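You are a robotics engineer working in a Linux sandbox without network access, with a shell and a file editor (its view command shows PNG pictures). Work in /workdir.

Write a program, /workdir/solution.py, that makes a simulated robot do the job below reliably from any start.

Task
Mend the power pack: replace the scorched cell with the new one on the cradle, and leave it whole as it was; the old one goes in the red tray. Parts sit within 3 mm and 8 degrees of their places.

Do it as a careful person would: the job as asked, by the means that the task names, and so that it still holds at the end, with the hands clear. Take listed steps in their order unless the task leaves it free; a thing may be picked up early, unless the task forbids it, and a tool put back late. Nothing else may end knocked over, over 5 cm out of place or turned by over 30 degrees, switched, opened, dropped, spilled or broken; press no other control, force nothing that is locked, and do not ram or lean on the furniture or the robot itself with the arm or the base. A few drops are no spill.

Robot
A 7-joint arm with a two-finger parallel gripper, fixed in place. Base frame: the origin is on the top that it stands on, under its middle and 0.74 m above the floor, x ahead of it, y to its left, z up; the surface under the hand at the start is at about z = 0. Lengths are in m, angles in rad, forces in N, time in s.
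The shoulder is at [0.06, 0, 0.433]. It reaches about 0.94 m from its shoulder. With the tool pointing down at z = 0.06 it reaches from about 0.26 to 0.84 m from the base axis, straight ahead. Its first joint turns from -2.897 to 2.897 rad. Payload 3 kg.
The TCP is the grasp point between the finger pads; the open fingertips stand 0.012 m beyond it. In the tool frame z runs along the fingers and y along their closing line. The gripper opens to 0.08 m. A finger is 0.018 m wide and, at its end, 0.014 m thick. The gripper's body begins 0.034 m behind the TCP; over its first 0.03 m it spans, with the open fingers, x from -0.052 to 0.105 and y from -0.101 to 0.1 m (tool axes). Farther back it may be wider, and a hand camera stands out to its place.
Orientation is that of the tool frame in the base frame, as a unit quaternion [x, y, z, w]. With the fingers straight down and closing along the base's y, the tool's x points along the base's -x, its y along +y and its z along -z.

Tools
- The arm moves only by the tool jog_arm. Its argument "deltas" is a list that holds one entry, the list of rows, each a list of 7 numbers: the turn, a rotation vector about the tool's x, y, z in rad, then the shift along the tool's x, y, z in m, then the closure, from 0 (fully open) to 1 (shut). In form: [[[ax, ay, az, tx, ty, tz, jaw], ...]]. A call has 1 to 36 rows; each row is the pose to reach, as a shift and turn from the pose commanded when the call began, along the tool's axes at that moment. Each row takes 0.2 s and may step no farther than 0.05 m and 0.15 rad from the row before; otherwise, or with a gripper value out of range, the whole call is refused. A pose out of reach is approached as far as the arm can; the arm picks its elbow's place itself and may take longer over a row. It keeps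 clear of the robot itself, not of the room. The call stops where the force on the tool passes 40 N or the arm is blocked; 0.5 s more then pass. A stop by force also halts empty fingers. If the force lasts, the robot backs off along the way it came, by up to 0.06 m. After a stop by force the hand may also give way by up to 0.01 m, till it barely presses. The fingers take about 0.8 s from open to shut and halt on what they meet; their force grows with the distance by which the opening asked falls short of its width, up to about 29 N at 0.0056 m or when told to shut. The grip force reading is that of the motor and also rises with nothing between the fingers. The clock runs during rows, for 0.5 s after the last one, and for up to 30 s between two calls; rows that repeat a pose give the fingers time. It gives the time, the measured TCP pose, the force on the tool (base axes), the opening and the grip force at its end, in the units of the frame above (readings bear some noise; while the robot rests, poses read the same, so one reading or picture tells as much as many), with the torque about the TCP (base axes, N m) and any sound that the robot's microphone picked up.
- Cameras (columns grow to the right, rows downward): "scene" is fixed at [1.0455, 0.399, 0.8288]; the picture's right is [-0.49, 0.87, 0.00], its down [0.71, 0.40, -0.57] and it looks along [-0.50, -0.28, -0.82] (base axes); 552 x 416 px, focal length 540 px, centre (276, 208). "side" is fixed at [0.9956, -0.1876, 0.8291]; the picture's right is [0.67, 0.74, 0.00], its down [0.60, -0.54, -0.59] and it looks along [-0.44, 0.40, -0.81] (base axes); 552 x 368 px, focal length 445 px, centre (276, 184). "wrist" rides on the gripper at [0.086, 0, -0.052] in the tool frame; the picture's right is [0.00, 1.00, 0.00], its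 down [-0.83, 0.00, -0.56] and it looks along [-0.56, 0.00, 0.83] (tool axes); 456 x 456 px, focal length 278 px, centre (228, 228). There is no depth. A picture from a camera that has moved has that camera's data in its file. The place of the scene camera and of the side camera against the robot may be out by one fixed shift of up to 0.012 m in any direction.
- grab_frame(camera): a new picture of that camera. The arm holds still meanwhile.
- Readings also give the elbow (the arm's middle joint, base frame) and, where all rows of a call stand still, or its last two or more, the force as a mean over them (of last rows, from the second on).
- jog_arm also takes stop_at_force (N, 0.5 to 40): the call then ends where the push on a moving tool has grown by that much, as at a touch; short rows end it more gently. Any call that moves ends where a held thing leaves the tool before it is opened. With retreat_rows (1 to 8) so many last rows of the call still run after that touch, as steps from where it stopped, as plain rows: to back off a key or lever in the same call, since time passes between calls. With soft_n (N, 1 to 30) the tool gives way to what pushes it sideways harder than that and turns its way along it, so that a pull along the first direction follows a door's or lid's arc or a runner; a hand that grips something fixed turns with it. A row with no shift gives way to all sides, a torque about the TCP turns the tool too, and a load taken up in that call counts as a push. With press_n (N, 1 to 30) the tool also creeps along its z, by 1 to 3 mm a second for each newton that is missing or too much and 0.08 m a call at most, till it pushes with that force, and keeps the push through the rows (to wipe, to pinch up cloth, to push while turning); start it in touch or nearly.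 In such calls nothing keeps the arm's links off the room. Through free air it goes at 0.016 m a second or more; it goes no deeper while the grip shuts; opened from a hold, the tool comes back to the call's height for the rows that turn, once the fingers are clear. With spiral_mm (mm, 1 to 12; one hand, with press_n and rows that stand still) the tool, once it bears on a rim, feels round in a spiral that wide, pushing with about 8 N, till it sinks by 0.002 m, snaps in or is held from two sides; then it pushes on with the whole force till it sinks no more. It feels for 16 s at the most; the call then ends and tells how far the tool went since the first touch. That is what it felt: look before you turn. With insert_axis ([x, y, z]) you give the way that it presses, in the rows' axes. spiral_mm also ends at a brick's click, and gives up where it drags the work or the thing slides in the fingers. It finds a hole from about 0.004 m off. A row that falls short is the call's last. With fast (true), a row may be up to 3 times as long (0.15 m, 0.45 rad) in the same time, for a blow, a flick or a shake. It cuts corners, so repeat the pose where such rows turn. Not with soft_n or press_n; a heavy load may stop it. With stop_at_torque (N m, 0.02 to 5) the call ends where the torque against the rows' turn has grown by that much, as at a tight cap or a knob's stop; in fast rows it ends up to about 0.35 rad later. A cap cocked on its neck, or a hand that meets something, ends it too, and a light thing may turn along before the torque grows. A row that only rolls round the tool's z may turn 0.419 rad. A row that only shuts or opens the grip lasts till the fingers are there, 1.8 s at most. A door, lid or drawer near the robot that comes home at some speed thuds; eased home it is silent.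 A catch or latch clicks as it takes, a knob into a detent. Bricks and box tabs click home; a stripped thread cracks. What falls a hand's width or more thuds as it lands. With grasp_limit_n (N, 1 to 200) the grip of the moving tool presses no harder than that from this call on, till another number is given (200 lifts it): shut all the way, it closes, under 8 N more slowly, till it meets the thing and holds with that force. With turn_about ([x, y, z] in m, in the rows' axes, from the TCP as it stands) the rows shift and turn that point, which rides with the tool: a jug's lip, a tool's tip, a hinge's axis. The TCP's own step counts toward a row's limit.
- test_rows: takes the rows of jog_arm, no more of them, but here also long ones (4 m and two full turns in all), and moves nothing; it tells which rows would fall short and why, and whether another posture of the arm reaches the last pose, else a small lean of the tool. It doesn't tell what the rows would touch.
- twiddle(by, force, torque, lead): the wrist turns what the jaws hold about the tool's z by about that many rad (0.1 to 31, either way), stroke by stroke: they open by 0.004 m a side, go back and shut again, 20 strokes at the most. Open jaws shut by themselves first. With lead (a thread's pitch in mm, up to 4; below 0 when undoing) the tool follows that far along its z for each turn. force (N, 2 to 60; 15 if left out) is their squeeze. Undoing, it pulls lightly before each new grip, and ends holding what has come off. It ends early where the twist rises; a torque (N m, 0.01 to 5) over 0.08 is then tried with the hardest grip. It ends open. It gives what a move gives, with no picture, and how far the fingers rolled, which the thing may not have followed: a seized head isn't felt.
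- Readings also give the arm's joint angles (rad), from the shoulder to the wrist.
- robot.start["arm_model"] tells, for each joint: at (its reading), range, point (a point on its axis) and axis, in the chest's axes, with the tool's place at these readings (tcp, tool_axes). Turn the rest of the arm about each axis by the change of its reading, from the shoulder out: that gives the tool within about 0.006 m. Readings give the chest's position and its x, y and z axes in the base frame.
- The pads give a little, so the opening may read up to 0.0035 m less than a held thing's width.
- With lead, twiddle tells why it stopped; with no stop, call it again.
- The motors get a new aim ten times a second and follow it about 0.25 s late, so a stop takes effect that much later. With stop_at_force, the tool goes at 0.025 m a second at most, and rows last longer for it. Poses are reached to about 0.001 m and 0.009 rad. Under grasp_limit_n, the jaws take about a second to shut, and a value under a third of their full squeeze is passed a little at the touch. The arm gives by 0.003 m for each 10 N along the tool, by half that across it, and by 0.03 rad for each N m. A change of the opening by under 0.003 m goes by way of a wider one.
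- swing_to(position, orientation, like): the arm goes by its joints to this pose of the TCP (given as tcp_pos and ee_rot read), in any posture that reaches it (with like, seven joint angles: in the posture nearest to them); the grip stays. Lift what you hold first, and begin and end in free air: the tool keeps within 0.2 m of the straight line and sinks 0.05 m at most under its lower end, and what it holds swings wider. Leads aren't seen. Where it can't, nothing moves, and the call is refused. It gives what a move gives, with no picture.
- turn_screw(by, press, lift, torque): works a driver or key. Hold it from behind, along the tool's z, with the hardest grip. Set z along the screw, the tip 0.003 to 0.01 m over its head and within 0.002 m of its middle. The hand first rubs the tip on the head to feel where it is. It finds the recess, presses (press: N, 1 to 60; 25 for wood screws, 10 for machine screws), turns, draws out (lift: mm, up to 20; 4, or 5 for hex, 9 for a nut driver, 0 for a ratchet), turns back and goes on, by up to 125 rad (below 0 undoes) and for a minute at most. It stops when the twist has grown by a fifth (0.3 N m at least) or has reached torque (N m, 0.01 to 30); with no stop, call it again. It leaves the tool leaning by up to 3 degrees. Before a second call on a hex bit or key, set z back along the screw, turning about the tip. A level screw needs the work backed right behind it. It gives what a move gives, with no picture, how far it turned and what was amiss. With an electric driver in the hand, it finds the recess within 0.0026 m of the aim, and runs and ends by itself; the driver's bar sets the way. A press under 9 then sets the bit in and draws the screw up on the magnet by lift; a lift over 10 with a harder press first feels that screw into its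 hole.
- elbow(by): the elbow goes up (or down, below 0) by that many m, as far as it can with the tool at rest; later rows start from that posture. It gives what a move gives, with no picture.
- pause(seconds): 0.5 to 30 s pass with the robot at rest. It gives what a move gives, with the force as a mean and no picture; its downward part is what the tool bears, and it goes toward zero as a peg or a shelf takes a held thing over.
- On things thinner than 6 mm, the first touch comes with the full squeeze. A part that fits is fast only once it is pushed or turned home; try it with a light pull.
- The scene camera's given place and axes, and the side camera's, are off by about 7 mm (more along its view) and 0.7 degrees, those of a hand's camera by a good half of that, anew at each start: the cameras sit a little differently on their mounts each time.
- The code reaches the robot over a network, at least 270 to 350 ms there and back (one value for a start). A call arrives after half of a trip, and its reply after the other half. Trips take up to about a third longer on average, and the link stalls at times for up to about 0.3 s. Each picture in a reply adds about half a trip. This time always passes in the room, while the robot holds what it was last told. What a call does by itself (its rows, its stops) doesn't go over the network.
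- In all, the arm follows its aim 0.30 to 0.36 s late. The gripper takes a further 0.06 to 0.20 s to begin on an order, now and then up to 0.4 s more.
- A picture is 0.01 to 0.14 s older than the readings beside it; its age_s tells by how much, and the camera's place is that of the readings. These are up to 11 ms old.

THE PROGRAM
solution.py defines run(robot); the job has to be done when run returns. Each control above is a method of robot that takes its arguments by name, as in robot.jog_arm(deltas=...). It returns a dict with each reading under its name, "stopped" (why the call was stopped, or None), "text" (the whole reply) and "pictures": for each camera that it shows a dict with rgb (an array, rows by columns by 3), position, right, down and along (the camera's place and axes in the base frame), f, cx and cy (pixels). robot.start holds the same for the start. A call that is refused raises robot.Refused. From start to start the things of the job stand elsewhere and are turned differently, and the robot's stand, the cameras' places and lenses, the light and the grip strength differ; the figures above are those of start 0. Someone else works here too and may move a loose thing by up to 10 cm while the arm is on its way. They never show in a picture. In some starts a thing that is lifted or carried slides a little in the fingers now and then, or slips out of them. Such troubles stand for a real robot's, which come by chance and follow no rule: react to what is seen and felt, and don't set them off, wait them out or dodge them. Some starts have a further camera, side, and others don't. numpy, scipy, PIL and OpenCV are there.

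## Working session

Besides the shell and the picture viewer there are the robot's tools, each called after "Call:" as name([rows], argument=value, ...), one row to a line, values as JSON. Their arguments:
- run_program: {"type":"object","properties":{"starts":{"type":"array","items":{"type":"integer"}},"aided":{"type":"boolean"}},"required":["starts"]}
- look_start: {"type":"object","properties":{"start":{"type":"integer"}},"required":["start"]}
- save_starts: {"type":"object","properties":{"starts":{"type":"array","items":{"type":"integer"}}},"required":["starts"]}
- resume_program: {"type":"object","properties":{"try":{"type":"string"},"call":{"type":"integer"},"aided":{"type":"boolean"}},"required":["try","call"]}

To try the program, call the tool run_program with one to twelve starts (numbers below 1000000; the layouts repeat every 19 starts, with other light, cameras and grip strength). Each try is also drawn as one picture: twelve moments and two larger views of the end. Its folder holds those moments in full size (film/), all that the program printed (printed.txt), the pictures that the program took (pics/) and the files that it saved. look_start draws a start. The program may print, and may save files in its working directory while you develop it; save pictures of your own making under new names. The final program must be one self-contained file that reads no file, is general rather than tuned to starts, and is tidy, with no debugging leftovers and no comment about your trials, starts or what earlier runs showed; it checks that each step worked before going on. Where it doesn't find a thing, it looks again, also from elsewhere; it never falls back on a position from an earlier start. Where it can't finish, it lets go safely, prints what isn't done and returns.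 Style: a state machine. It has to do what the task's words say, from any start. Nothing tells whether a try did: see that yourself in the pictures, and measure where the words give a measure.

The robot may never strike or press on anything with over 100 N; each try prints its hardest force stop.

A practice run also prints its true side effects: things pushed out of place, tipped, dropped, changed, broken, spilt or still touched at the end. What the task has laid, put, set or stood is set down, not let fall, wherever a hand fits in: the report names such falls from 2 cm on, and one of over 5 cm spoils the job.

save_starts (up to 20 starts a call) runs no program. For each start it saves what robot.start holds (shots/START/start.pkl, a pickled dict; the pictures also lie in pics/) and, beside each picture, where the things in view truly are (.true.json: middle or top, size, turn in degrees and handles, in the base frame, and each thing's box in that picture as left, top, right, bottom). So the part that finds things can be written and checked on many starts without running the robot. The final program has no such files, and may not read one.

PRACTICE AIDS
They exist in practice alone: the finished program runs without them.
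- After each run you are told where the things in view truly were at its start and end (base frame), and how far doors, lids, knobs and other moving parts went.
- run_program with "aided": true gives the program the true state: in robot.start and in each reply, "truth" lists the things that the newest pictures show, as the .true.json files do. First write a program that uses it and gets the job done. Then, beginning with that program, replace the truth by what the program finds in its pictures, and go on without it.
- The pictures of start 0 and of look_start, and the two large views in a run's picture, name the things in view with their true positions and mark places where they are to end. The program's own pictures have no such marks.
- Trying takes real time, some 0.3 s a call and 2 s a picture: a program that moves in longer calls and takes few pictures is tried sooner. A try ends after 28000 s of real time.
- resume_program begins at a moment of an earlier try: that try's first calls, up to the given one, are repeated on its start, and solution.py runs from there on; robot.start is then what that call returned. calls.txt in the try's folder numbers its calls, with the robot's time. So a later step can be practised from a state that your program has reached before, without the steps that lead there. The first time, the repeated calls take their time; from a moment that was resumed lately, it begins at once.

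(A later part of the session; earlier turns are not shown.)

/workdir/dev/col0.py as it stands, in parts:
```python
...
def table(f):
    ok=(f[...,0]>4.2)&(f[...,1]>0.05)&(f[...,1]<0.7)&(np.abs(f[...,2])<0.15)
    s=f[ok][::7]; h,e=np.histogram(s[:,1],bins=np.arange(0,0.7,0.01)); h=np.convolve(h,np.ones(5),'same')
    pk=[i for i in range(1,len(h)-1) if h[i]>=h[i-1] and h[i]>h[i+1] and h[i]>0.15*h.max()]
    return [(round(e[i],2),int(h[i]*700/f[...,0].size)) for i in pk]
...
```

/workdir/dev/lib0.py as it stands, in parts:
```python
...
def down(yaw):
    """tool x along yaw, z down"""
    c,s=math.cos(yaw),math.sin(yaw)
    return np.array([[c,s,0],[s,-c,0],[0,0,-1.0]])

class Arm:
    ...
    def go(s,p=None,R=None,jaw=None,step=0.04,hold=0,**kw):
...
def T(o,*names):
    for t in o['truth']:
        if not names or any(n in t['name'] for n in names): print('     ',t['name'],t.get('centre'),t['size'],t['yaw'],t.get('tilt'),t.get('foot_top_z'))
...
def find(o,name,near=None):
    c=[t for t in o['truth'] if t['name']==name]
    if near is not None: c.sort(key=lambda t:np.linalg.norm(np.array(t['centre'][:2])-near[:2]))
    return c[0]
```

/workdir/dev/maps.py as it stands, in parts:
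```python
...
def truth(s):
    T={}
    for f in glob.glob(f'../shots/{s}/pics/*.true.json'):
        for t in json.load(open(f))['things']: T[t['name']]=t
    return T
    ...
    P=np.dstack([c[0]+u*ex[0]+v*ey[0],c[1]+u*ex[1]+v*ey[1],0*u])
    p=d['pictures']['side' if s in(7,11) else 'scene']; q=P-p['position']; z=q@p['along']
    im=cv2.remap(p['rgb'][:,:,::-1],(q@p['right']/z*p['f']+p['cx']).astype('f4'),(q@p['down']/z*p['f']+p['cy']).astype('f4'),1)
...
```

```bash
mkdir -p /workdir/src && cd /workdir/src && cat > a_head.py <<'E'
"""Mend the power pack: open it, swap the scorched cell for the new one, and close it again.

The hand camera finds each part by fitting a wire model of it to the edges in the pictures, on the
table and again between the fingers. A state machine works through a list of moves (part, goal).

Poses are 4 x 4 matrices. A part's frame has its origin in the part's middle, x along the pack and z
up; a cell's x points to its red end. The pack's frame lies on the table under the pack's middle.
"""
import itertools
import math
from collections import namedtuple

import cv2
import numpy as np
from numpy.linalg import inv, norm
from scipy.spatial.transform import Rotation


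# ---------------------------------------------------------------------------------------- geometry

def pose(x=0.0, y=0.0, z=0.0, roll=0.0, pitch=0.0, yaw=0.0):
    """A shift, and a turn given as a rotation vector."""
    matrix = np.eye(4)
    matrix[:3, :3] = cv2.Rodrigues(np.array([roll, pitch, yaw], float))[0]
    matrix[:3, 3] = x, y, z
    return matrix


def vector(matrix):
    """The six numbers that pose() makes this matrix from."""
    return np.r_[matrix[:3, 3], Rotation.from_matrix(matrix[:3, :3]).as_rotvec()]


def apply(matrix, points):
    return np.asarray(points) @ matrix[:3, :3].T + matrix[:3, 3]


def raised(matrix, by):
    return pose(z=by) @ matrix


def at_height(matrix, z):
    return raised(matrix, z - matrix[2, 3])


def heading(matrix):
    """The direction of a frame's x axis on the table."""
    return math.atan2(matrix[1, 0], matrix[0, 0])


def level(matrix):
    """The upright frame with the same place and heading."""
    return pose(*matrix[:3, 3], yaw=heading(matrix))


def wrap(angle):
    return (angle + math.pi) % (2 * math.pi) - math.pi


def blend(start, end, share):
    """The pose that lies this share of the straight way from start to end."""
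    return start @ pose(*share * vector(inv(start) @ end))


def lattice(low, high, step):
    """Points that fill a box, its faces included."""
    spans = [np.linspace(a, b, math.ceil((b - a) / step) + 1) for a, b in zip(low, high)]
    return np.stack(np.meshgrid(*spans, indexing='ij'), -1).reshape(-1, 3)


def ramp(value, zero, one):
    return np.clip((value - zero) / (one - zero), 0, 1)


DOWN = pose(roll=math.pi)       # the tool in the frame of an upright part that it holds
HALF_TURN = pose(yaw=math.pi)
E
cat > b_models.py <<'E'


# ------------------------------------------------------------------------------------- wire models

# How much a pixel looks like a material, from its log brightness and its log red-to-blue and
# green-to-magenta ratios, all three less those of the table.
MATERIALS = {
    'table': lambda light, warm, green: (ramp(warm, -0.075, -0.045) * ramp(warm, 0.22, 0.15)
                                         * ramp(abs(green), 0.07, 0.04) * ramp(light, -1.4, -1.1)),
    'black': lambda light, warm, green: (ramp(light, -0.55, -0.9) * ramp(abs(warm + 0.2), 0.4, 0.25)
                                         * ramp(abs(green), 0.25, 0.15)),
    'steel': lambda light, warm, green: (ramp(warm, -0.05, -0.12) * ramp(warm, -0.4, -0.3)
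                                         * ramp(light, -1.1, -0.7) * ramp(abs(green), 0.2, 0.1)),
    'cream': lambda light, warm, green: (ramp(warm, -0.03, -0.08) * ramp(warm, -0.21, -0.16)
                                         * ramp(light, -0.8, -0.4)),
    'blue': lambda light, warm, green: ramp(warm, -0.45, -0.7) * ramp(green, -0.25, -0.15),
    'green': lambda light, warm, green: ramp(green, 0.12, 0.3),
    'purple': lambda light, warm, green: ramp(green, -0.14, -0.24) * ramp(warm, 0.0, -0.2),
    'red': lambda light, warm, green: ramp(green, -0.15, -0.28) * ramp(warm, 0.2, 0.45),
    'any': lambda light, warm, green: np.ones_like(light),
}

Box = namedtuple('Box', 'low high material')
EDGE = np.dtype([('point', 'f8', 3), ('span', 'f8', 3), ('faces', 'f8', (2, 3)), ('crease', '?'),
                 ('material', 'U6')])


def box(x, y, z, material='any'):
    """A box from its ranges in mm; a single number is a half width about zero."""
    ranges = np.array([(-r, r) if np.isscalar(r) else sorted(r) for r in (x, y, z)]) / 1000
    return Box(ranges[:, 0], ranges[:, 1], material)


def box_edges(solid, others):
    """Samples on a box's edges, but not where another box of the same material goes on flush."""
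    unit, edges = np.eye(3), []
    for axis, sides in itertools.product(range(3), itertools.product((-1, 1), repeat=2)):
        faces = [side * unit[(axis + 1 + i) % 3] for i, side in enumerate(sides)]
        corner = np.where(faces[0] + faces[1] > 0, solid.high, solid.low)
        length = solid.high[axis] - solid.low[axis]
        count = int(min(length / 0.0025, 12 + length / 0.008))
        for step in range(count):
            point = corner + unit[axis] * length * (0.05 + 0.9 * (step + 0.5) / count)
            beside = point + 1e-4 * np.outer((1, -1), faces[0] - faces[1])
            if not any(((beside > o.low) & (beside < o.high)).all(1).any()
                       for o in others if o.material == solid.material):
                edges.append((point, unit[axis] * length / count, faces, solid.material != 'black',
                              solid.material))
    return edges


def rod_edges(frame, radius, stations, materials):
    """Samples on a rod along the frame's x: its outline, and a ring at each station."""
    axis, edges, sides = frame[:3, 0], [], 24
    turn = 2 * math.pi / sides

    def outward(angle):
        return math.cos(angle) * frame[:3, 1] + math.sin(angle) * frame[:3, 2]

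    for angle in np.arange(sides) * turn:
        out = outward(angle)
        rim = frame[:3, 3] + radius * out
        for start, end, material in zip(stations, stations[1:], materials):
            faces = outward(angle - turn / 2), outward(angle + turn / 2)
            edges += [(rim + x * axis, 0.003 * axis, faces, False, material)
                      for x in np.arange(start + 0.002, end - 0.001, 0.003)]
        caps = [-axis] + [out] * (len(stations) - 2) + [axis]
        edges += [(rim + x * axis, radius * turn * np.cross(axis, out), (out, cap), True, 'any')
                  for x, cap in zip(stations, caps)]
    return edges


class Shape:
    """Edge samples to look for in a picture, and the boxes that hide what lies behind them."""

    def __init__(self, boxes, edges=(), cores=()):
        self.boxes = [*boxes, *cores]
        self.edges = np.array([e for b in boxes for e in box_edges(b, boxes)] + list(edges), EDGE)
        self.low = self.edges['point'].min(0)
        self.high = self.edges['point'].max(0)
        self.corners = np.array(list(itertools.product(*zip(self.low, self.high))))


def hidden(eye, points, boxes):
    """Which points a box hides from the eye."""
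    result = np.zeros(len(points), bool)
    ray = points - eye + 1e-12
    for solid in boxes:
        first, second = (solid.low + 2e-4 - eye) / ray, (solid.high - 2e-4 - eye) / ray
        enter, leave = np.minimum(first, second).max(1), np.maximum(first, second).min(1)
        result |= (enter < leave) & (enter < 1) & (leave > 0)
    return result


def finger_boxes(opening):
    """The fingers in the tool's frame."""
    half = opening * 500
    return [b for side in (-1, 1) for b in (
        box(11, (side * (half + 0.5), side * (half + 18)), (-13, 13)),
        box(15, (side * (half + 7), side * (half + 30)), (-28, -4)),
        box(17, (side * (half + 3), side * (half + 36)), (-50, -24)))]


def cell_shape(wrapper):
    return Shape([], rod_edges(pose(), 0.009, (-0.0325, 0.0205, 0.0315), (wrapper, 'red')),
                 cores=[box((-32, 31), 6.3, 6.3)])


def board_boxes(floor):
    """The green board with its connector and chips, lying at this height in mm."""
    top = floor + 1.8
    return [box(55, 8, (floor, top), 'green'), box(15, 7, (top, floor + 10), 'black'),
            *[box((s * a, s * b), 4, (top, top + 1.2), 'black')
              for s in (-1, 1) for a, b in ((22, 30), (38, 44))]]


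HOLDER_BOXES = [box(185, 37.5, (0, 12), 'steel'), box(166, 24, (12, 15), 'black'),
                box((160, 180), 15, (15, 20), 'blue'), box((-160, -180), 15, (15, 20), 'blue')]
SCREW_HEADS = [edge for x in (-0.172, 0.172) for edge in
               rod_edges(pose(x, pitch=-math.pi / 2), 0.005, (0.02, 0.0245), ('steel',))
               if edge[0][2] > 0.024]
HOLDER = Shape(HOLDER_BOXES, SCREW_HEADS)
CLOSED_PACK = Shape(HOLDER_BOXES + [box(151, 20, (15, 49), 'black')], SCREW_HEADS)
COVER = Shape([box(151, 20, 17, 'black')])
CLIP = Shape([box(9, 14.5, (10.3, 11.5), 'steel'), box(9, (13.3, 14.5), (-11.5, 10.3), 'steel'),
              box(9, (-13.3, -14.5), (-11.5, 10.3), 'steel')])
BARE_RETAINER = Shape([box(147, 12, 4.5, 'cream')])
RETAINER = Shape(BARE_RETAINER.boxes + board_boxes(4.5))
BOARD = Shape(board_boxes(-5))
NEW_CELL, OLD_CELL = cell_shape('purple'), cell_shape('any')
E
cat > c_vision.py <<'E'


# ------------------------------------------------------------------------------------------ vision

HAND_CAMERA = pose(0.0864, 0, -0.052, pitch=-0.5973) @ pose(yaw=math.pi / 2)    # in the tool's frame


class Camera:
    """What is learnt about a camera: how it sits on its mount, and the table's colour in it."""

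    def __init__(self):
        self.mount = np.eye(4)
        self.table = None

    def table_tone(self, tone, relearn):
        """The table is the warmest of the common pale colours; its brightness drifts with exposure."""
        pixels = tone[::3, ::3].reshape(-1, 3)
        pixels = pixels[pixels[:, 0] > 4.1]
        if relearn or self.table is None:
            pale = pixels[abs(pixels[:, 2] - 0.05) < 0.07]
            tints = np.arange(-0.2, 0.6, 0.01)
            counts = (abs(pale[:, 1, None] - tints) < 0.025).sum(0)
            tint = max(t for i, t in enumerate(tints)
                       if counts[i] >= max(counts[max(0, i - 5):i + 6].max(), 0.25 * counts.max()))
            near = pale[abs(pale[:, 1] - tint) < 0.03]
            self.table = np.median(near, 0) if len(near) else np.array([4.9, 0.2, 0.05])
        near = pixels[(abs(pixels[:, 1:] - self.table[1:]) < 0.04).all(1)]
        if len(near) > 1000:
            self.table[0] = np.median(near[:, 0])
        return self.table


class View:
    """One picture. With an opening it is the hand camera's, and the fingers hide a part of it."""

    def __init__(self, picture, camera, opening=None, relearn=False):
        self.camera, self.opening = camera, opening
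        self.given = pose(*picture['position'])
        axes = np.c_[picture['right'], picture['down'], picture['along']]
        self.given[:3, :3] = Rotation.from_matrix(axes).as_matrix()
        self.tool = self.given @ inv(HAND_CAMERA)
        self.focal, self.centre = picture['f'], np.array([picture['cx'], picture['cy']]) - 0.5
        rgb = cv2.GaussianBlur(np.asarray(picture['rgb'], 'f4'), (0, 0), 0.7)
        opponents = np.array([[1 / 3, 1, -0.5], [1 / 3, 0, 1], [1 / 3, -1, -0.5]], 'f4')
        self.contrast = rgb @ opponents * np.float32([1, 1.5, 1.5])
        tone = np.log(rgb + 6) @ opponents
        self.tone = (tone - camera.table_tone(tone, relearn)).astype('f4')
        self.size = np.array(rgb.shape[1::-1])
        self.likenesses = {}

    @property
    def eye(self):
        return self.given @ self.camera.mount

    def likeness(self, material):
        if material not in self.likenesses:
            self.likenesses[material] = MATERIALS[material](*cv2.split(self.tone))
        return self.likenesses[material]

    def project(self, points, eye=None):
        local = apply(inv(self.eye if eye is None else eye), points)
        return local[..., :2] / np.maximum(local[..., 2:], 1e-4) * self.focal + self.centre

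    def shows(self, points):
        """Which points lie in the picture and not behind a finger."""
        pixels = self.project(points)
        inside = ((pixels > 3) & (pixels < self.size - 4)).all(1)
        if self.opening is not None:
            to_tool = inv(self.tool)
            inside[inside] = ~hidden((to_tool @ self.eye)[:3, 3], apply(to_tool, points[inside]),
                                     finger_boxes(self.opening))
        return inside

    def read(self, image, points):
        """An image's values at points in the room; NaN where the picture doesn't show them."""
        column, row = np.clip(self.project(points).round(), 0, self.size - 1).astype(int).T
        return np.where(self.shows(points), image[row, column], np.nan)


def sample(image, pixels):
    flat = pixels.reshape(len(pixels), -1, 2).astype('f4')
    values = cv2.remap(image, flat, None, cv2.INTER_LINEAR, borderMode=cv2.BORDER_REPLICATE)
    return values.reshape(pixels.shape[:-1] + image.shape[2:])


def visible_edges(view, shape, place, blockers):
    eye = (inv(place) @ view.eye)[:3, 3]
    rays = eye - shape.edges['point']
    facing = np.einsum('nfk,nk->nf', shape.edges['faces'], rays) > 0
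    edges = shape.edges[(facing[:, 0] != facing[:, 1]) | (facing.all(1) & shape.edges['crease'])]
    points = apply(place, edges['point'])
    clear = view.shows(points) & ~hidden(eye, edges['point'], shape.boxes)
    for other, where in blockers:
        to_other = inv(where)
        clear &= ~hidden((to_other @ view.eye)[:3, 3], apply(to_other, points), other.boxes)
    return edges[clear]


def edge_candidates(view, edges, pixels, normals, reach, keep=8):
    """The strongest steps of colour on lines across the edges: their offsets and weights."""
    offsets = np.arange(-reach - 1.5, reach + 1.6, 0.5)
    lines = pixels[:, None] + offsets[:, None] * normals[:, None]
    sideways = np.linspace(-2, 2, 5)[:, None] * (normals[:, ::-1] * (1, -1))[:, None]
    profile = sample(view.contrast, lines[:, :, None] + sideways[:, None]).mean(2)
    step = norm(profile[:, 4:] - profile[:, :-4], axis=2)
    before, middle, after = step[:, :-2], step[:, 1:-1], step[:, 2:]
    strength = middle / (profile[:, 3:-3, 0] + 40)
    weights = ramp(strength, 0.02, 0.06) * strength / (strength + 0.06)
    weights *= (middle > before) & (middle >= after)
    for material in np.unique(edges['material']):
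        rows = edges['material'] == material
        inward = lines[rows, 3:-3] - 2 * normals[rows, None]
        weights[rows] *= 0.35 + 0.65 * sample(view.likeness(material), inward)
    peaks = offsets[3:-3] + 0.25 * (before - after) / np.minimum(before - 2 * middle + after, -1e-6)
    best = np.argsort(-weights, 1)[:, :keep]
    return np.take_along_axis(peaks, best, 1), np.take_along_axis(weights, best, 1)


def best_offset(slopes, peaks, weights, shares):
    """Anneal a swarm of corrections towards the one that lays the most samples on edges."""
    random = np.random.default_rng(0)
    swarm = random.uniform(-1, 1, (5000, slopes.shape[1])).astype('f4')
    swarm[0] = 0
    travel = norm(slopes, axis=1)
    reach = math.ceil(abs(peaks[weights > 0]).max(initial=0)) + 4
    offsets = np.arange(-reach, reach + 0.1, 0.5, dtype='f4')
    for scale in (1 / 8, 1 / 14, 1 / 24, 1 / 40):
        slack = np.maximum(travel * scale, 1.0)[:, None, None]
        fits = (weights[:, None] * np.exp(-0.5 * ((offsets[:, None] - peaks[:, None]) / slack) ** 2))
        fits = (fits.max(2) * shares[:, None]).astype('f4')
        columns = np.clip(swarm @ slopes.T.astype('f4') * 2 + 2 * reach + 0.5, 0, 4 * reach).astype(int)
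        scores = fits[np.arange(len(fits)), columns].sum(1) - 0.3 * (swarm ** 2).sum(1)
        elite = swarm[np.argsort(-scores)[:40]]
        kin = np.repeat(elite, 40, 0) + random.normal(0, 1.2 * scale, (1600, slopes.shape[1]))
        swarm = np.vstack([elite, kin]).astype('f4')
    return elite[0].astype(float)


Fit = namedtuple('Fit', 'pose support mount')


def align(views, shape, guess, spread, blockers=(), axes=None):
    """Move a shape from the guess until its edges lie on those in the views.

    spread limits the shift and turn along the axes (the shape's own if none are given); six more
    numbers free the camera's mount as well. support is the share of the edges that were found.
    """
    spread = np.r_[spread, np.zeros(12 - len(spread))]
    basis = np.diag(spread)[spread > 0]
    axes = guess if axes is None else axes
    state, support = np.zeros(len(basis)), 0.0

    def arrange(values):
        shift = values @ basis
        return axes @ pose(*shift[:6]) @ inv(axes) @ guess, pose(*shift[6:])

    for wide in (True, False, False):
        place, mount = arrange(state)
        nudged = [arrange(state + 0.01 * unit) for unit in np.eye(len(basis))]
        found = []
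        for view in views:
            edges = visible_edges(view, shape, place, blockers)
            if not len(edges):
                continue

            def draw(points, where=place, seat=mount):
                return view.project(apply(where, points), view.eye @ seat)

            pixels = draw(edges['point'])
            spans = (draw(edges['point'] + 0.01 * edges['span']) - pixels) * 100
            lengths = norm(spans, axis=1) + 1e-9
            normals = spans[:, ::-1] * (1, -1) / lengths[:, None]
            outward = draw(edges['point'] + 1e-4 * edges['faces'].sum(1)) - pixels
            normals[(outward * normals).sum(1) < 0] *= -1
            slopes = np.column_stack([((draw(edges['point'], *other) - pixels) * normals).sum(1) * 100
                                      for other in nudged])
            reach = int(np.clip(1.2 * norm(slopes, axis=1).max(), 5, 70)) if wide else 5
            found.append((slopes, *edge_candidates(view, edges, pixels, normals, reach),
                          np.minimum(lengths / 6, 1)))
        if sum(len(f[0]) for f in found) < 10:
            return Fit(guess, 0.0, np.eye(4))
        slopes, peaks, weights, shares = (np.concatenate(column) for column in zip(*found))
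        step = best_offset(slopes, peaks, weights, shares) if wide else np.zeros(len(basis))
        rows = np.arange(len(peaks))
        for slack in (2.0, 1.5, 1.0, 1.0, 1.0):
            pull = weights * np.exp(-0.5 * ((peaks - (slopes @ step)[:, None]) / slack) ** 2)
            match = pull.argmax(1)
            weighted = slopes.T * pull[rows, match] * shares
            step = np.linalg.solve(weighted @ slopes + np.eye(len(step)),
                                   weighted @ peaks[rows, match] - state)
        state = state + step
        support = shares @ ramp(pull[rows, match], 0.1, 0.4) / shares.sum()
    place, mount = arrange(state)
    return Fit(place, support, mount)


class Ground:
    """A square map of the table, about a frame's origin and along its axes."""

    def __init__(self, frame, reach, step):
        self.frame, self.step = at_height(level(frame), 0), step
        self.half = round(reach / step)
        ticks = np.arange(-self.half, self.half + 1) * step
        self.shape = len(ticks), len(ticks)
        x, y = np.meshgrid(ticks, ticks)
        self.points = apply(self.frame, np.c_[x.ravel(), y.ravel(), np.zeros(x.size)])

    def evidence(self, views, material, height):
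        """How much each place at this height looks like the material, on average over the views."""
        layers = np.array([v.read(v.likeness(material), self.points + (0, 0, height)) for v in views])
        return (np.nansum(layers, 0) / np.maximum(np.isfinite(layers).sum(0), 1)).reshape(self.shape)

    def lookup(self, layer, points):
        cells = apply(inv(self.frame), points)[:, :2] / self.step + self.half
        column, row = np.clip(cells.round(), 0, 2 * self.half).astype(int).T
        return layer[row, column]

    def rectangles(self, inside, outside, size, gap, count=1):
        """The best (score, pose) of rectangles filled with one map and ringed, past a gap, by another."""
        def sums(image, length, width):
            kernel = tuple(2 * round(side / self.step / 2) + 1 for side in (length, width))
            return cv2.boxFilter(image, -1, kernel, normalize=False), kernel[0] * kernel[1]

        length, width = size
        rim = 2 * gap + max(0.016, 3 * self.step)
        best, turns = np.zeros(self.shape, 'f4'), np.zeros(self.shape)
        for turn in np.arange(0, 180, np.clip(30 * width / length, 3, 15)):
            rotate = cv2.getRotationMatrix2D((self.half, self.half), turn, 1)
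            core, area = sums(cv2.warpAffine(inside.astype('f4'), rotate, self.shape), length, width)
            around = cv2.warpAffine(outside.astype('f4'), rotate, self.shape)
            inner, inner_area = sums(around, length + 2 * gap, width + 2 * gap)
            outer, outer_area = sums(around, length + rim, width + rim)
            score = core / area * (outer - inner) / (outer_area - inner_area)
            score = cv2.warpAffine(score, cv2.invertAffineTransform(rotate), self.shape)
            turns[score > best] = math.radians(turn)
            best = np.maximum(best, score)
        results = []
        for _ in range(count):
            row, column = np.unravel_index(best.argmax(), self.shape)
            spot = pose((column - self.half) * self.step, (row - self.half) * self.step,
                        yaw=turns[row, column])
            results.append((float(best[row, column]), self.frame @ spot))
            cv2.circle(best, (int(column), int(row)), round(max(width, length / 3) / self.step), 0, -1)
        return results
E
cd ../dev; cat > core.py <<'E'
import glob,os,pickle,time,json
for _f in sorted(glob.glob('/workdir/src/[a-y]_*.py')): exec(compile(open(_f).read(),_f,'exec'))
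from maps import truth
def tpose(t): return pose(*t['centre'],yaw=math.radians(t['yaw']))
def mm(v,n=1): return np.round(np.asarray(v,float)*1000,n).tolist()
def draw(view,items,blockers=(),scale=1,g=0.7,fingers=False):
    im=view.rgb if hasattr(view,'rgb') else np.repeat(view.contrast[...,:1],3,2)
    im=cv2.resize((255*(np.clip(im,0,255)/255.)**g).astype('u1')[:,:,::-1].copy(),None,fx=scale,fy=scale,interpolation=cv2.INTER_CUBIC)
    for k,(sh,pl) in enumerate(items):
        e=visible_edges(view,sh,pl,blockers)
        for u in view.project(apply(pl,e['point'])): cv2.circle(im,tuple(int(x) for x in np.round((u+.5)*scale-.5)),1,[(0,255,0),(0,0,255),(255,0,255),(255,255,0)][k%4],-1)
    if fingers:
        for b in finger_boxes(view.opening):
            c=np.array(list(itertools.product(*zip(b.low,b.high)))); h=cv2.convexHull((view.project(apply(view.tool,c))*scale).astype('i4')); cv2.polylines(im,[h],True,(0,255,255),1)
    return im
def sheet(ims,cols,out='a',scale=1):
    H=max(i.shape[0] for i in ims);W=max(i.shape[1] for i in ims)
    ims=[cv2.copyMakeBorder(i,0,H-i.shape[0],0,W-i.shape[1],0) for i in ims]
    while len(ims)%cols: ims.append(ims[0]*0)
    im=np.vstack([np.hstack(ims[i:i+cols]) for i in range(0,len(ims),cols)])
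    cv2.imwrite(f'/workdir/pics/{out}.png',cv2.resize(im,None,fx=scale,fy=scale,interpolation=cv2.INTER_AREA))
def mk(pic,cam,opening=None,**k):
    v=View(pic,cam,opening,**k); v.rgb=pic['rgb']; return v
E
cat > t1.py <<'E'
from core import *
for s in range(38):
    d=pickle.load(open(f'../shots/{s}/start.pkl','rb')); T=tpose(truth(s)['battery cover']); out=[]
    V={k:mk(p,Camera(),d['width'] if k=='wrist' else None) for k,p in d['pictures'].items()}
    for ks in (list(V),['scene','wrist']):
        t=time.time(); vs=[V[k] for k in ks]; g=Ground(pose(0.06),0.8,0.005)
        r=g.rectangles(g.evidence(vs,'black',0.035),g.evidence(vs,'table',0),(0.31,0.045),0.035,2)
        e=vector(inv(T)@r[0][1]); out.append((round(r[0][0],2),round(r[1][0],2),mm(e[:2],0),round((math.degrees(e[5])+90)%180-90)))
    print(s,out,round(time.time()-t,2))
E
python3 t1.py
```

```text
0 [(0.83, 0.53, [0.0, 5.0], 0), (0.92, 0.52, [5.0, 5.0], 0)] 0.23
1 [(0.86, 0.62, [-5.0, -5.0], 0), (0.94, 0.54, [-5.0, -5.0], 0)] 0.23
2 [(0.81, 0.52, [-13.0, 1.0], -1), (0.85, 0.58, [-21.0, -6.0], 3)] 0.23
3 [(0.77, 0.46, [16.0, -0.0], -1), (0.88, 0.63, [12.0, -11.0], 3)] 0.24
4 [(0.8, 0.46, [8.0, -6.0], -1), (0.83, 0.58, [15.0, -21.0], -1)] 0.25
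5 [(0.84, 0.51, [11.0, -3.0], -1), (0.85, 0.58, [15.0, 1.0], -1)] 0.23
6 [(0.82, 0.59, [1.0, -7.0], -1), (0.78, 0.34, [-6.0, -7.0], -1)] 0.27
7 [(0.72, 0.58, [-5.0, 5.0], -3), (0.74, 0.39, [-5.0, -0.0], -3)] 0.25
8 [(0.74, 0.68, [8.0, -4.0], -1), (0.85, 0.68, [16.0, 10.0], 3)] 0.22
9 [(0.81, 0.61, [4.0, -10.0], 3), (0.77, 0.61, [18.0, -10.0], 3)] 0.23
10 [(0.86, 0.71, [-5.0, -5.0], 0), (0.83, 0.71, [0.0, -5.0], 0)] 0.22
11 [(0.76, 0.45, [16.0, 1.0], -1), (0.85, 0.64, [-9.0, 5.0], -1)] 0.24
12 [(0.76, 0.61, [4.0, -3.0], -1), (0.92, 0.64, [8.0, -13.0], 3)] 0.21
13 [(0.9, 0.6, [-2.0, -1.0], -1), (0.9, 0.45, [-2.0, 6.0], -1)] 0.22
14 [(0.9, 0.58, [0.0, 5.0], 1), (0.9, 0.66, [-5.0, 5.0], 1)] 0.24
15 [(0.85, 0.49, [4.0, -3.0], -1), (0.81, 0.6, [8.0, 1.0], -1)] 0.25
16 [(0.77, 0.45, [-6.0, -4.0], -1), (0.76, 0.45, [-6.0, -18.0], 3)] 0.25
17 [(0.78, 0.47, [1.0, -13.0], -1), (0.82, 0.39, [-3.0, -17.0], -1)] 0.24
18 [(0.88, 0.64, [16.0, 1.0], -1), (0.86, 0.65, [1.0, -6.0], 3)] 0.23
19 [(0.89, 0.72, [0.0, 5.0], 0), (0.93, 0.72, [0.0, 5.0], 0)] 0.23
20 [(0.85, 0.65, [-5.0, -20.0], 0), (0.82, 0.67, [-5.0, -20.0], 0)] 0.24
21 [(0.88, 0.5, [-3.0, 11.0], -1), (0.88, 0.54, [1.0, 8.0], 3)] 0.24
22 [(0.71, 0.54, [-2.0, -11.0], 3), (0.79, 0.58, [-2.0, -25.0], 3)] 0.24
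23 [(0.82, 0.52, [4.0, -3.0], -1), (0.89, 0.49, [-3.0, -3.0], -1)] 0.22
24 [(0.8, 0.39, [4.0, -3.0], -1), (0.87, 0.51, [1.0, -6.0], -1)] 0.25
25 [(0.86, 0.53, [1.0, 14.0], -1), (0.95, 0.56, [1.0, 14.0], -1)] 0.22
26 [(0.88, 0.62, [0.0, -10.0], 1), (0.84, 0.41, [0.0, -10.0], 1)] 0.25
27 [(0.83, 0.42, [5.0, 6.0], -1), (0.86, 0.53, [16.0, -4.0], -1)] 0.24
28 [(0.78, 0.46, [-3.0, -3.0], 3), (0.91, 0.56, [-3.0, -3.0], 3)] 0.22
29 [(0.8, 0.7, [-15.0, -5.0], 0), (0.83, 0.7, [-15.0, -15.0], 0)] 0.24
30 [(0.82, 0.57, [-6.0, 1.0], -1), (0.82, 0.63, [-6.0, 1.0], -1)] 0.26
31 [(0.77, 0.66, [4.0, 4.0], 3), (0.81, 0.66, [4.0, 11.0], 3)] 0.22
32 [(0.86, 0.52, [-2.0, 6.0], -1), (0.83, 0.58, [1.0, 3.0], -1)] 0.26
33 [(0.86, 0.46, [-5.0, -0.0], 1), (0.91, 0.5, [-5.0, -0.0], 1)] 0.24
34 [(0.81, 0.57, [-6.0, 1.0], -1), (0.77, 0.36, [-10.0, 4.0], -1)] 0.22
35 [(0.77, 0.52, [8.0, 11.0], 3), (0.78, 0.52, [11.0, 21.0], -1)] 0.25
36 [(0.65, 0.56, [-3.0, -3.0], -1), (0.76, 0.56, [18.0, 11.0], -1)] 0.22
37 [(0.93, 0.5, [-2.0, -9.0], 3), (0.94, 0.41, [-6.0, -6.0], -1)] 0.21
```

```bash
cd /workdir/dev; cat > t2.py <<'E'
from core import *
cam=Camera()
def L(f,w=0.08):
    d=pickle.load(open('../runs/'+f+'.pkl','rb')); v=mk(d['pic'],cam,w); v.truth=d['truth']; return v
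vs=[L(f'003_start0/a{i}') for i in (3,1,2,5,6)]
P0=pose(.5005,.1338,0,yaw=math.pi); rng=np.random.default_rng(1)
for k in range(8):
    cam.mount=pose(*rng.normal(0,0.003,3),*rng.normal(0,0.005,3)); g=P0@pose(*rng.uniform(-.004,.004,2),0,yaw=rng.uniform(-.01,.01)); t=time.time()
    f=align(vs,CLOSED_PACK,g,[.006,.006,0,0,0,.015,.008,.008,.008,.015,.015,.015]); cam.mount=cam.mount@f.mount
    f2=align(vs,CLOSED_PACK,f.pose,[.002,.002,0,0,0,.005,.002,.002,.002,.005,.005,.005]); cam.mount=cam.mount@f2.mount
    print(round(f.support,2),round(f2.support,2),mm(vector(inv(P0)@f2.pose),2),mm(vector(cam.mount),2),round(time.time()-t,1))
pack=f2.pose
ims=[draw(v,[(CLOSED_PACK,pack)],fingers=True) for v in vs[:3]]
def test(f,w,shape,T,spread,bl=(),n=5):
    v=L(f,w); out=[]; t=time.time()
    for k in range(n):
        g=T@pose(*(rng.uniform(-.8,.8,6)*spread)); r=align([v],shape,g,spread,bl); out.append(np.r_[vector(inv(T)@r.pose),r.support/10])
    out=np.array(out); print(f,'med',mm(np.median(out,0)),'range',mm(np.ptp(out,axis=0)),round((time.time()-t)/n,2)); ims.append(draw(v,[(shape,r.pose)],bl,fingers=True))
H=np.array([.006,.0005,.006,.003,.1,.003]); Tb=np.array([.012,.012,0,0,0,.1]); S=lambda x,z:pack@pose(x,0,z)
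test('004_start0/g1',.0396,COVER,S(0,.032),H*[0,1,1,1,1,1])
test('005_start0/g0',.0285,CLIP,S(.1065,.0265),H)
test('005_start0/g1',.0285,CLIP,S(-.1065,.0265),H)
v=L('005_start0/h0'); test('005_start0/h0',.0285,CLIP,v.tool@DOWN@pose(z=-.008),H)
v=L('005_start0/h1'); test('005_start0/h1',.0285,CLIP,v.tool@DOWN@pose(z=-.008),H)
test('005_start0/r1',.0233,RETAINER,S(0,.0315),H)
test('005_start0/r0',.05,RETAINER,S(0,.0315),Tb)
test('006_start0/g0',.0174,OLD_CELL,S(-.0355,.024),H)
v=L('006_start0/n1'); test('006_start0/n1',.0174,NEW_CELL,v.tool@DOWN@pose(z=-.007),H)
v=L('006_start0/n2'); test('006_start0/n2',.0174,NEW_CELL,v.tool@DOWN@pose(z=-.007),H)
for f,w,n,sh,z in(('005_start0/i0',.045,'steel clip',CLIP,.0115),('005_start0/r3',.05,'cell retainer',RETAINER,.0045),('004_start0/c0',.08,'battery cover',COVER,.017),('006_start0/n0',.04,'cell',NEW_CELL,.009)):
    v=L(f); t=min([t for t in v.truth if t['name']==n],key=lambda t:norm(np.array(t['centre'])-v.tool[:3,3])); test(f,w,sh,pose(.0005,-.0012)@at_height(tpose(t),z),Tb)
test('004_start0/a0',.08,CLIP,S(.1065,.0265),Tb*.4)
sheet(ims,5,scale=0.85)
E
python3 t2.py
```

```text
0.87 0.85 [0.25, 0.43, 0.0, 0.0, 0.0, -0.82] [-0.21, 0.33, 0.53, -8.14, -2.43, -1.62] 1.1
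0.85 0.85 [0.26, 0.43, 0.0, 0.0, 0.0, -0.82] [-0.22, 0.31, 0.53, -8.25, -2.4, -1.63] 0.9
0.85 0.85 [0.26, 0.43, 0.0, 0.0, 0.0, -0.81] [-0.22, 0.31, 0.53, -8.25, -2.38, -1.63] 0.9
0.87 0.85 [0.25, 0.43, 0.0, 0.0, 0.0, -0.82] [-0.21, 0.33, 0.53, -8.15, -2.42, -1.62] 0.9
0.85 0.85 [0.25, 0.43, 0.0, 0.0, 0.0, -0.81] [-0.22, 0.31, 0.52, -8.25, -2.37, -1.62] 1.0
0.86 0.85 [0.25, 0.43, 0.0, 0.0, 0.0, -0.82] [-0.21, 0.34, 0.54, -8.04, -2.43, -1.63] 1.0
0.85 0.85 [0.25, 0.43, 0.0, 0.0, 0.0, -0.81] [-0.22, 0.31, 0.53, -8.24, -2.39, -1.63] 1.4
0.85 0.85 [0.25, 0.43, 0.0, 0.0, 0.0, -0.81] [-0.22, 0.31, 0.53, -8.25, -2.39, -1.63] 0.9
004_start0/g1 med [-0.1, -0.4, 0.4, 0.8, -0.5, -1.0, 99.3] range [0.5, 0.0, 0.0, 2.4, 0.2, 0.5, 0.5] 0.03
005_start0/g0 med [-0.9, -0.1, 0.7, 0.1, -29.2, 1.1, 55.0] range [3.8, 0.6, 2.0, 1.9, 23.6, 4.2, 4.4] 0.04
005_start0/g1 med [-0.9, -0.1, 1.0, -0.1, -22.7, 0.9, 48.1] range [0.1, 0.0, 0.0, 2.7, 4.0, 3.7, 0.7] 0.04
005_start0/h0 med [-0.5, 0.3, 0.9, 0.5, -22.4, -0.5, 86.1] range [0.0, 0.0, 0.0, 4.0, 2.0, 3.7, 1.4] 0.04
005_start0/h1 med [-1.7, 0.4, 1.4, -0.3, -17.4, -1.8, 84.3] range [0.2, 0.0, 0.0, 2.9, 9.4, 4.2, 1.1] 0.04
005_start0/r1 med [0.1, 0.8, 2.0, -2.6, 4.4, -1.2, 72.4] range [0.9, 0.0, 0.1, 3.1, 2.3, 0.5, 2.3] 0.08
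005_start0/r0 med [-0.4, -0.1, 0.0, 0.0, 0.0, -0.6, 84.4] range [7.0, 0.0, 0.0, 0.0, 0.0, 0.1, 5.7] 0.14
006_start0/g0 med [3.2, 0.5, 4.2, -0.5, -27.4, 2.5, 78.8] range [3.5, 0.7, 3.8, 3.8, 193.8, 6.1, 19.3] 0.04
006_start0/n1 med [0.1, 0.4, 3.4, -1.0, -18.4, -0.3, 85.2] range [0.0, 0.0, 0.0, 4.4, 0.0, 1.6, 0.3] 0.05
006_start0/n2 med [0.9, 0.3, 5.3, -0.0, -22.0, -1.2, 79.0] range [0.1, 0.1, 0.4, 2.6, 11.2, 3.8, 1.5] 0.04
005_start0/i0 med [-0.4, 1.1, 0.0, 0.0, 0.0, -5.6, 74.2] range [0.0, 0.0, 0.0, 0.0, 0.0, 3.7, 0.1] 0.04
005_start0/r3 med [-0.3, 0.9, 0.0, 0.0, 0.0, -0.4, 85.2] range [0.0, 0.0, 0.0, 0.0, 0.0, 0.1, 0.2] 0.13
004_start0/c0 med [-1.5, 0.9, 0.0, 0.0, 0.0, -3.2, 100.0] range [0.2, 0.0, 0.0, 0.0, 0.0, 0.0, 0.0] 0.05
006_start0/n0 med [-1.4, 0.1, 0.0, 0.0, 0.0, 0.1, 95.6] range [0.0, 0.0, 0.0, 0.0, 0.0, 0.6, 0.2] 0.03
004_start0/a0 med [-0.6, 0.1, 0.0, 0.0, 0.0, 0.7, 71.0] range [0.4, 0.1, 0.0, 0.0, 0.0, 42.8, 2.4] 0.03
```

View /workdir/pics/a.png

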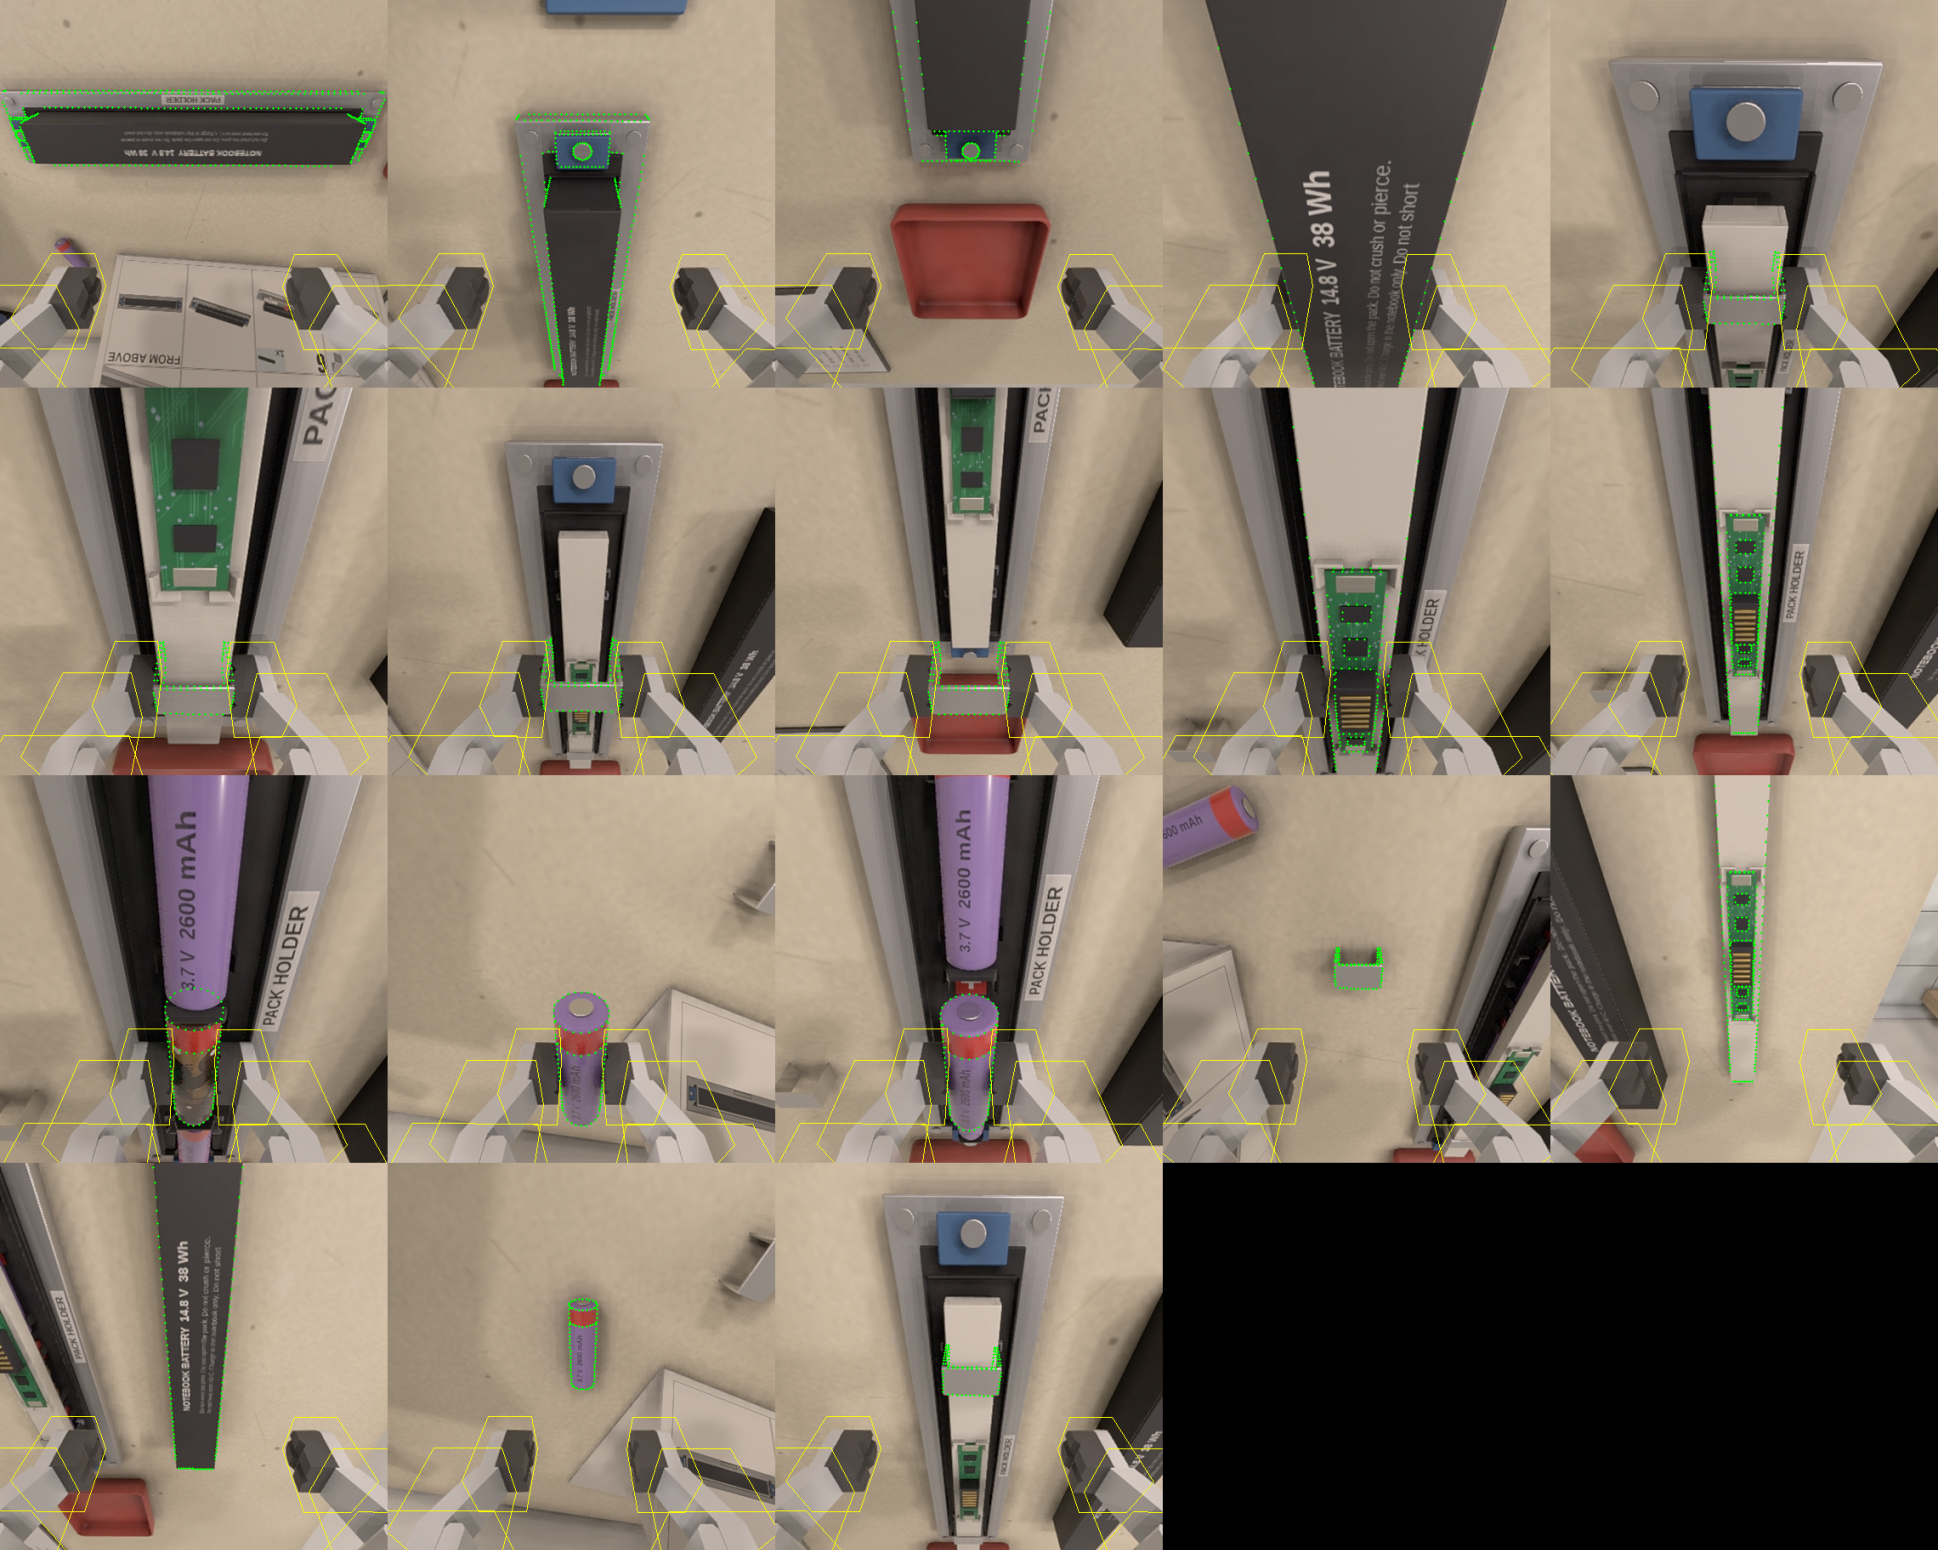

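```bash
cd /workdir/dev; cat > e11.py <<'E'
def run(robot):
    a=Arm(robot); a.v=False
    cov=find(robot.start,'battery cover'); c0=np.array(cov['centre']); c0[2]=0; yaw=math.radians(cov['yaw'])
    ex=np.array([math.cos(yaw),math.sin(yaw),0]); ey=np.array([-ex[1],ex[0],0]); R=down(yaw)
    P=lambda x,y,z:c0+x*ex+y*ey+[0,0,z]
    a.go([a.p[0],a.p[1],0.37]); a.go(P(0,-0.03,0.37),R); a.go(P(0.05,-0.1,0.15),R)
    def test(p,Rt):
        rows=[[*map(float,Rot.from_matrix(a.cR.T@Rt).as_rotvec()),*map(float,a.cR.T@(q-a.cp)),0.5] for q in (p+[0.06,0,0.12],p)]
        return robot.test_rows(deltas=[rows])
    c=find(robot.start,'cell'); p=np.array(c['centre'])+[0,0,0.007]; cy=math.radians(c['yaw']); print(c)
    o=test(p,down(cy)); print({k:v for k,v in o.items() if k!='pictures'})
    az=math.atan2(p[1],p[0]-.06)
    for t in range(0,360,30):
        for lean in (0,0.3):
            o=test(p,Rot.from_rotvec(lean*np.array([-math.sin(az),math.cos(az),0])).as_matrix()@down(cy+math.radians(t))); print(t,lean,str(o.get('would fall short'))[:170], o['text'][-90:].replace('\n',' '))
    for kw,dz in (({},0.003),({},0.01),(dict(stop_at_force=8),0.003),(dict(stop_at_force=8),0.01)):
        a.go(P(0.05,-0.1,0.27)); E=[]
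        for k in range(20):
            a.go(a.cp-[0,0,dz],**kw); E.append(a.p-a.cp)
        E=np.array(E)*1000; print(kw,dz,'mean',E.mean(0).round(2),'std',E.std(0).round(2),'diff std',np.diff(E,axis=0).std(0).round(2)); print(E[:,:2].round(1).tolist())
E
cat lib0.py e11.py > ../solution.py
```

```text
(no output)
```

Call:
run_program(starts=[2], aided=true)

```text
start 2: the program ran to its end; ended at 118 s after 112 calls; force stops 0; side effects: none; picture: runs/014_start2/film.png
truly, at the start (base frame, m): cell middle [0.235, 0.039, 0.009], turned 73.0 degrees; battery cover middle [0.435, 0.131, 0.032], turned -135.0 degrees; scrap top [0.644, 0.339, 0.004], turned -135.0 degrees; leaflet middle [0.686, -0.019, 0.133], turned -125.0 degrees; cradle middle [0.226, -0.057, 0.008], turned -135.0 degrees; red tray middle [0.644, 0.339, 0.011], turned -135.0 degrees
truly, at the end (base frame, m): cell middle [0.235, 0.039, 0.009], turned 73.0 degrees; battery cover middle [0.435, 0.131, 0.032], turned -135.0 degrees; scrap top [0.644, 0.339, 0.004], turned -135.0 degrees; cradle middle [0.226, -0.057, 0.008], turned -135.0 degrees; red tray middle [0.644, 0.339, 0.011], turned -135.0 degrees; leaflet middle [0.686, -0.019, 0.133], turned -125.0 degrees
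o clear posture reaches the last pose from here; it does with the tool turned by [-0.175 e from here; it does with the tool turned by [-0.175, 0.192, 0.0] rad about the base axes)
150 0.3 None every row is in reach
180 0 row 2 (row 2: the arm would meet the robot's body; short by 0.032 m and 0.0 rad; no clear posture reaches the last pose from here; it does with the tool turned by [-0.122 e from here; it does with the tool turned by [-0.122, 0.227, 0.0] rad about the base axes)
180 0.3 None every row is in reach
210 0 row 2 (row 2: the arm would meet the robot's body; short by 0.06 m and 0.0 rad; no clear posture reaches the last pose from here; it does with the tool turned by [-0.052, e from here; it does with the tool turned by [-0.052, 0.262, 0.0] rad about the base axes)
210 0.3 None every row is in reach
240 0 None every row is in reach
240 0.3 None every row is in reach
270 0 None every row is in reach
270 0.3 None every row is in reach
300 0 None every row is in reach
300 0.3 None every row is in reach
330 0 None every row is in reach
330 0.3 None every row is in reach
{} 0.003 mean [ 0.31 -0.03 -0.37] std [0.43 0.47 0.32] diff std [0.63 0.51 0.36]
[[1.2, -1.2], [0.1, -0.9], [0.4, 0.4], [0.1, 0.1], [0.5, 0.4], [0.5, 0.1], [0.4, 0.3], [0.5, 0.4], [0.5, 0.3], [0.8, 0.4], [0.6, 0.5], [-0.7, -0.5], [0.6, 0.4], [0.6, -0.5], [0.3, -0.3], [0.4, -0.3], [0.1, -0.2], [0.5, -0.4], [-0.7, -0.1], [0.2, -0.4]]
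{} 0.01 mean [ 0.01 -0.43 -0.21] std [0.66 0.4  0.33] diff std [0.5  0.37 0.43]
[[-0.0, 0.4], [-0.1, -0.6], [-0.7, -0.4], [-1.2, -0.5], [-1.0, -0.3], [-0.6, -0.1], [-0.3, -0.4], [1.1, -0.4], [0.4, -0.2], [0.1, -0.9], [0.7, -0.6], [0.7, -0.9], [0.9, -0.4], [1.2, -0.2], [0.7, -0.1], [-0.0, -0.1], [-0.2, -0.3], [-0.2, -0.9], [-0.4, -1.3], [-0.3, -1.2]]
{'stop_at_force': 8} 0.003 mean [ 0.16 -0.22 -0.02] std [0.67 0.44 0.48] diff std [0.44 0.53 0.4 ]
[[1.4, -0.2], [1.1, -0.3], [1.5, -0.2], [1.4, -0.2], [0.4, 0.0], [0.5, 0.2], [0.2, 0.0], [0.4, -1.0], [-0.7, -0.8], [-0.6, -0.6], [-0.3, -0.8], [-0.4, -0.6], [-0.3, 0.1], [-0.3, -0.2], [-0.0, -0.2], [-0.6, -1.3], [0.1, 0.2], [0.2, 0.3], [-0.0, 0.1], [-0.1, 0.2]]
{'stop_at_force': 8} 0.01 mean [ 0.21 -0.15 -0.46] std [0.38 0.45 0.3 ] diff std [0.58 0.4  0.35]
[[-0.4, -1.0], [-0.1, -0.1], [0.1, -0.8], [-0.1, -0.7], [0.1, -0.7], [0.3, -0.2], [0.2, -0.3], [0.3, -0.5], [0.1, -0.4], [-0.1, -0.4], [0.6, -0.2], [0.5, -0.1], [-0.1, 0.3], [1.4, -0.4], [-0.2, -0.4], [0.3, 0.4], [0.4, 0.2], [0.6, 0.5], [0.4, 0.5], [0.5, 0.5]]
```

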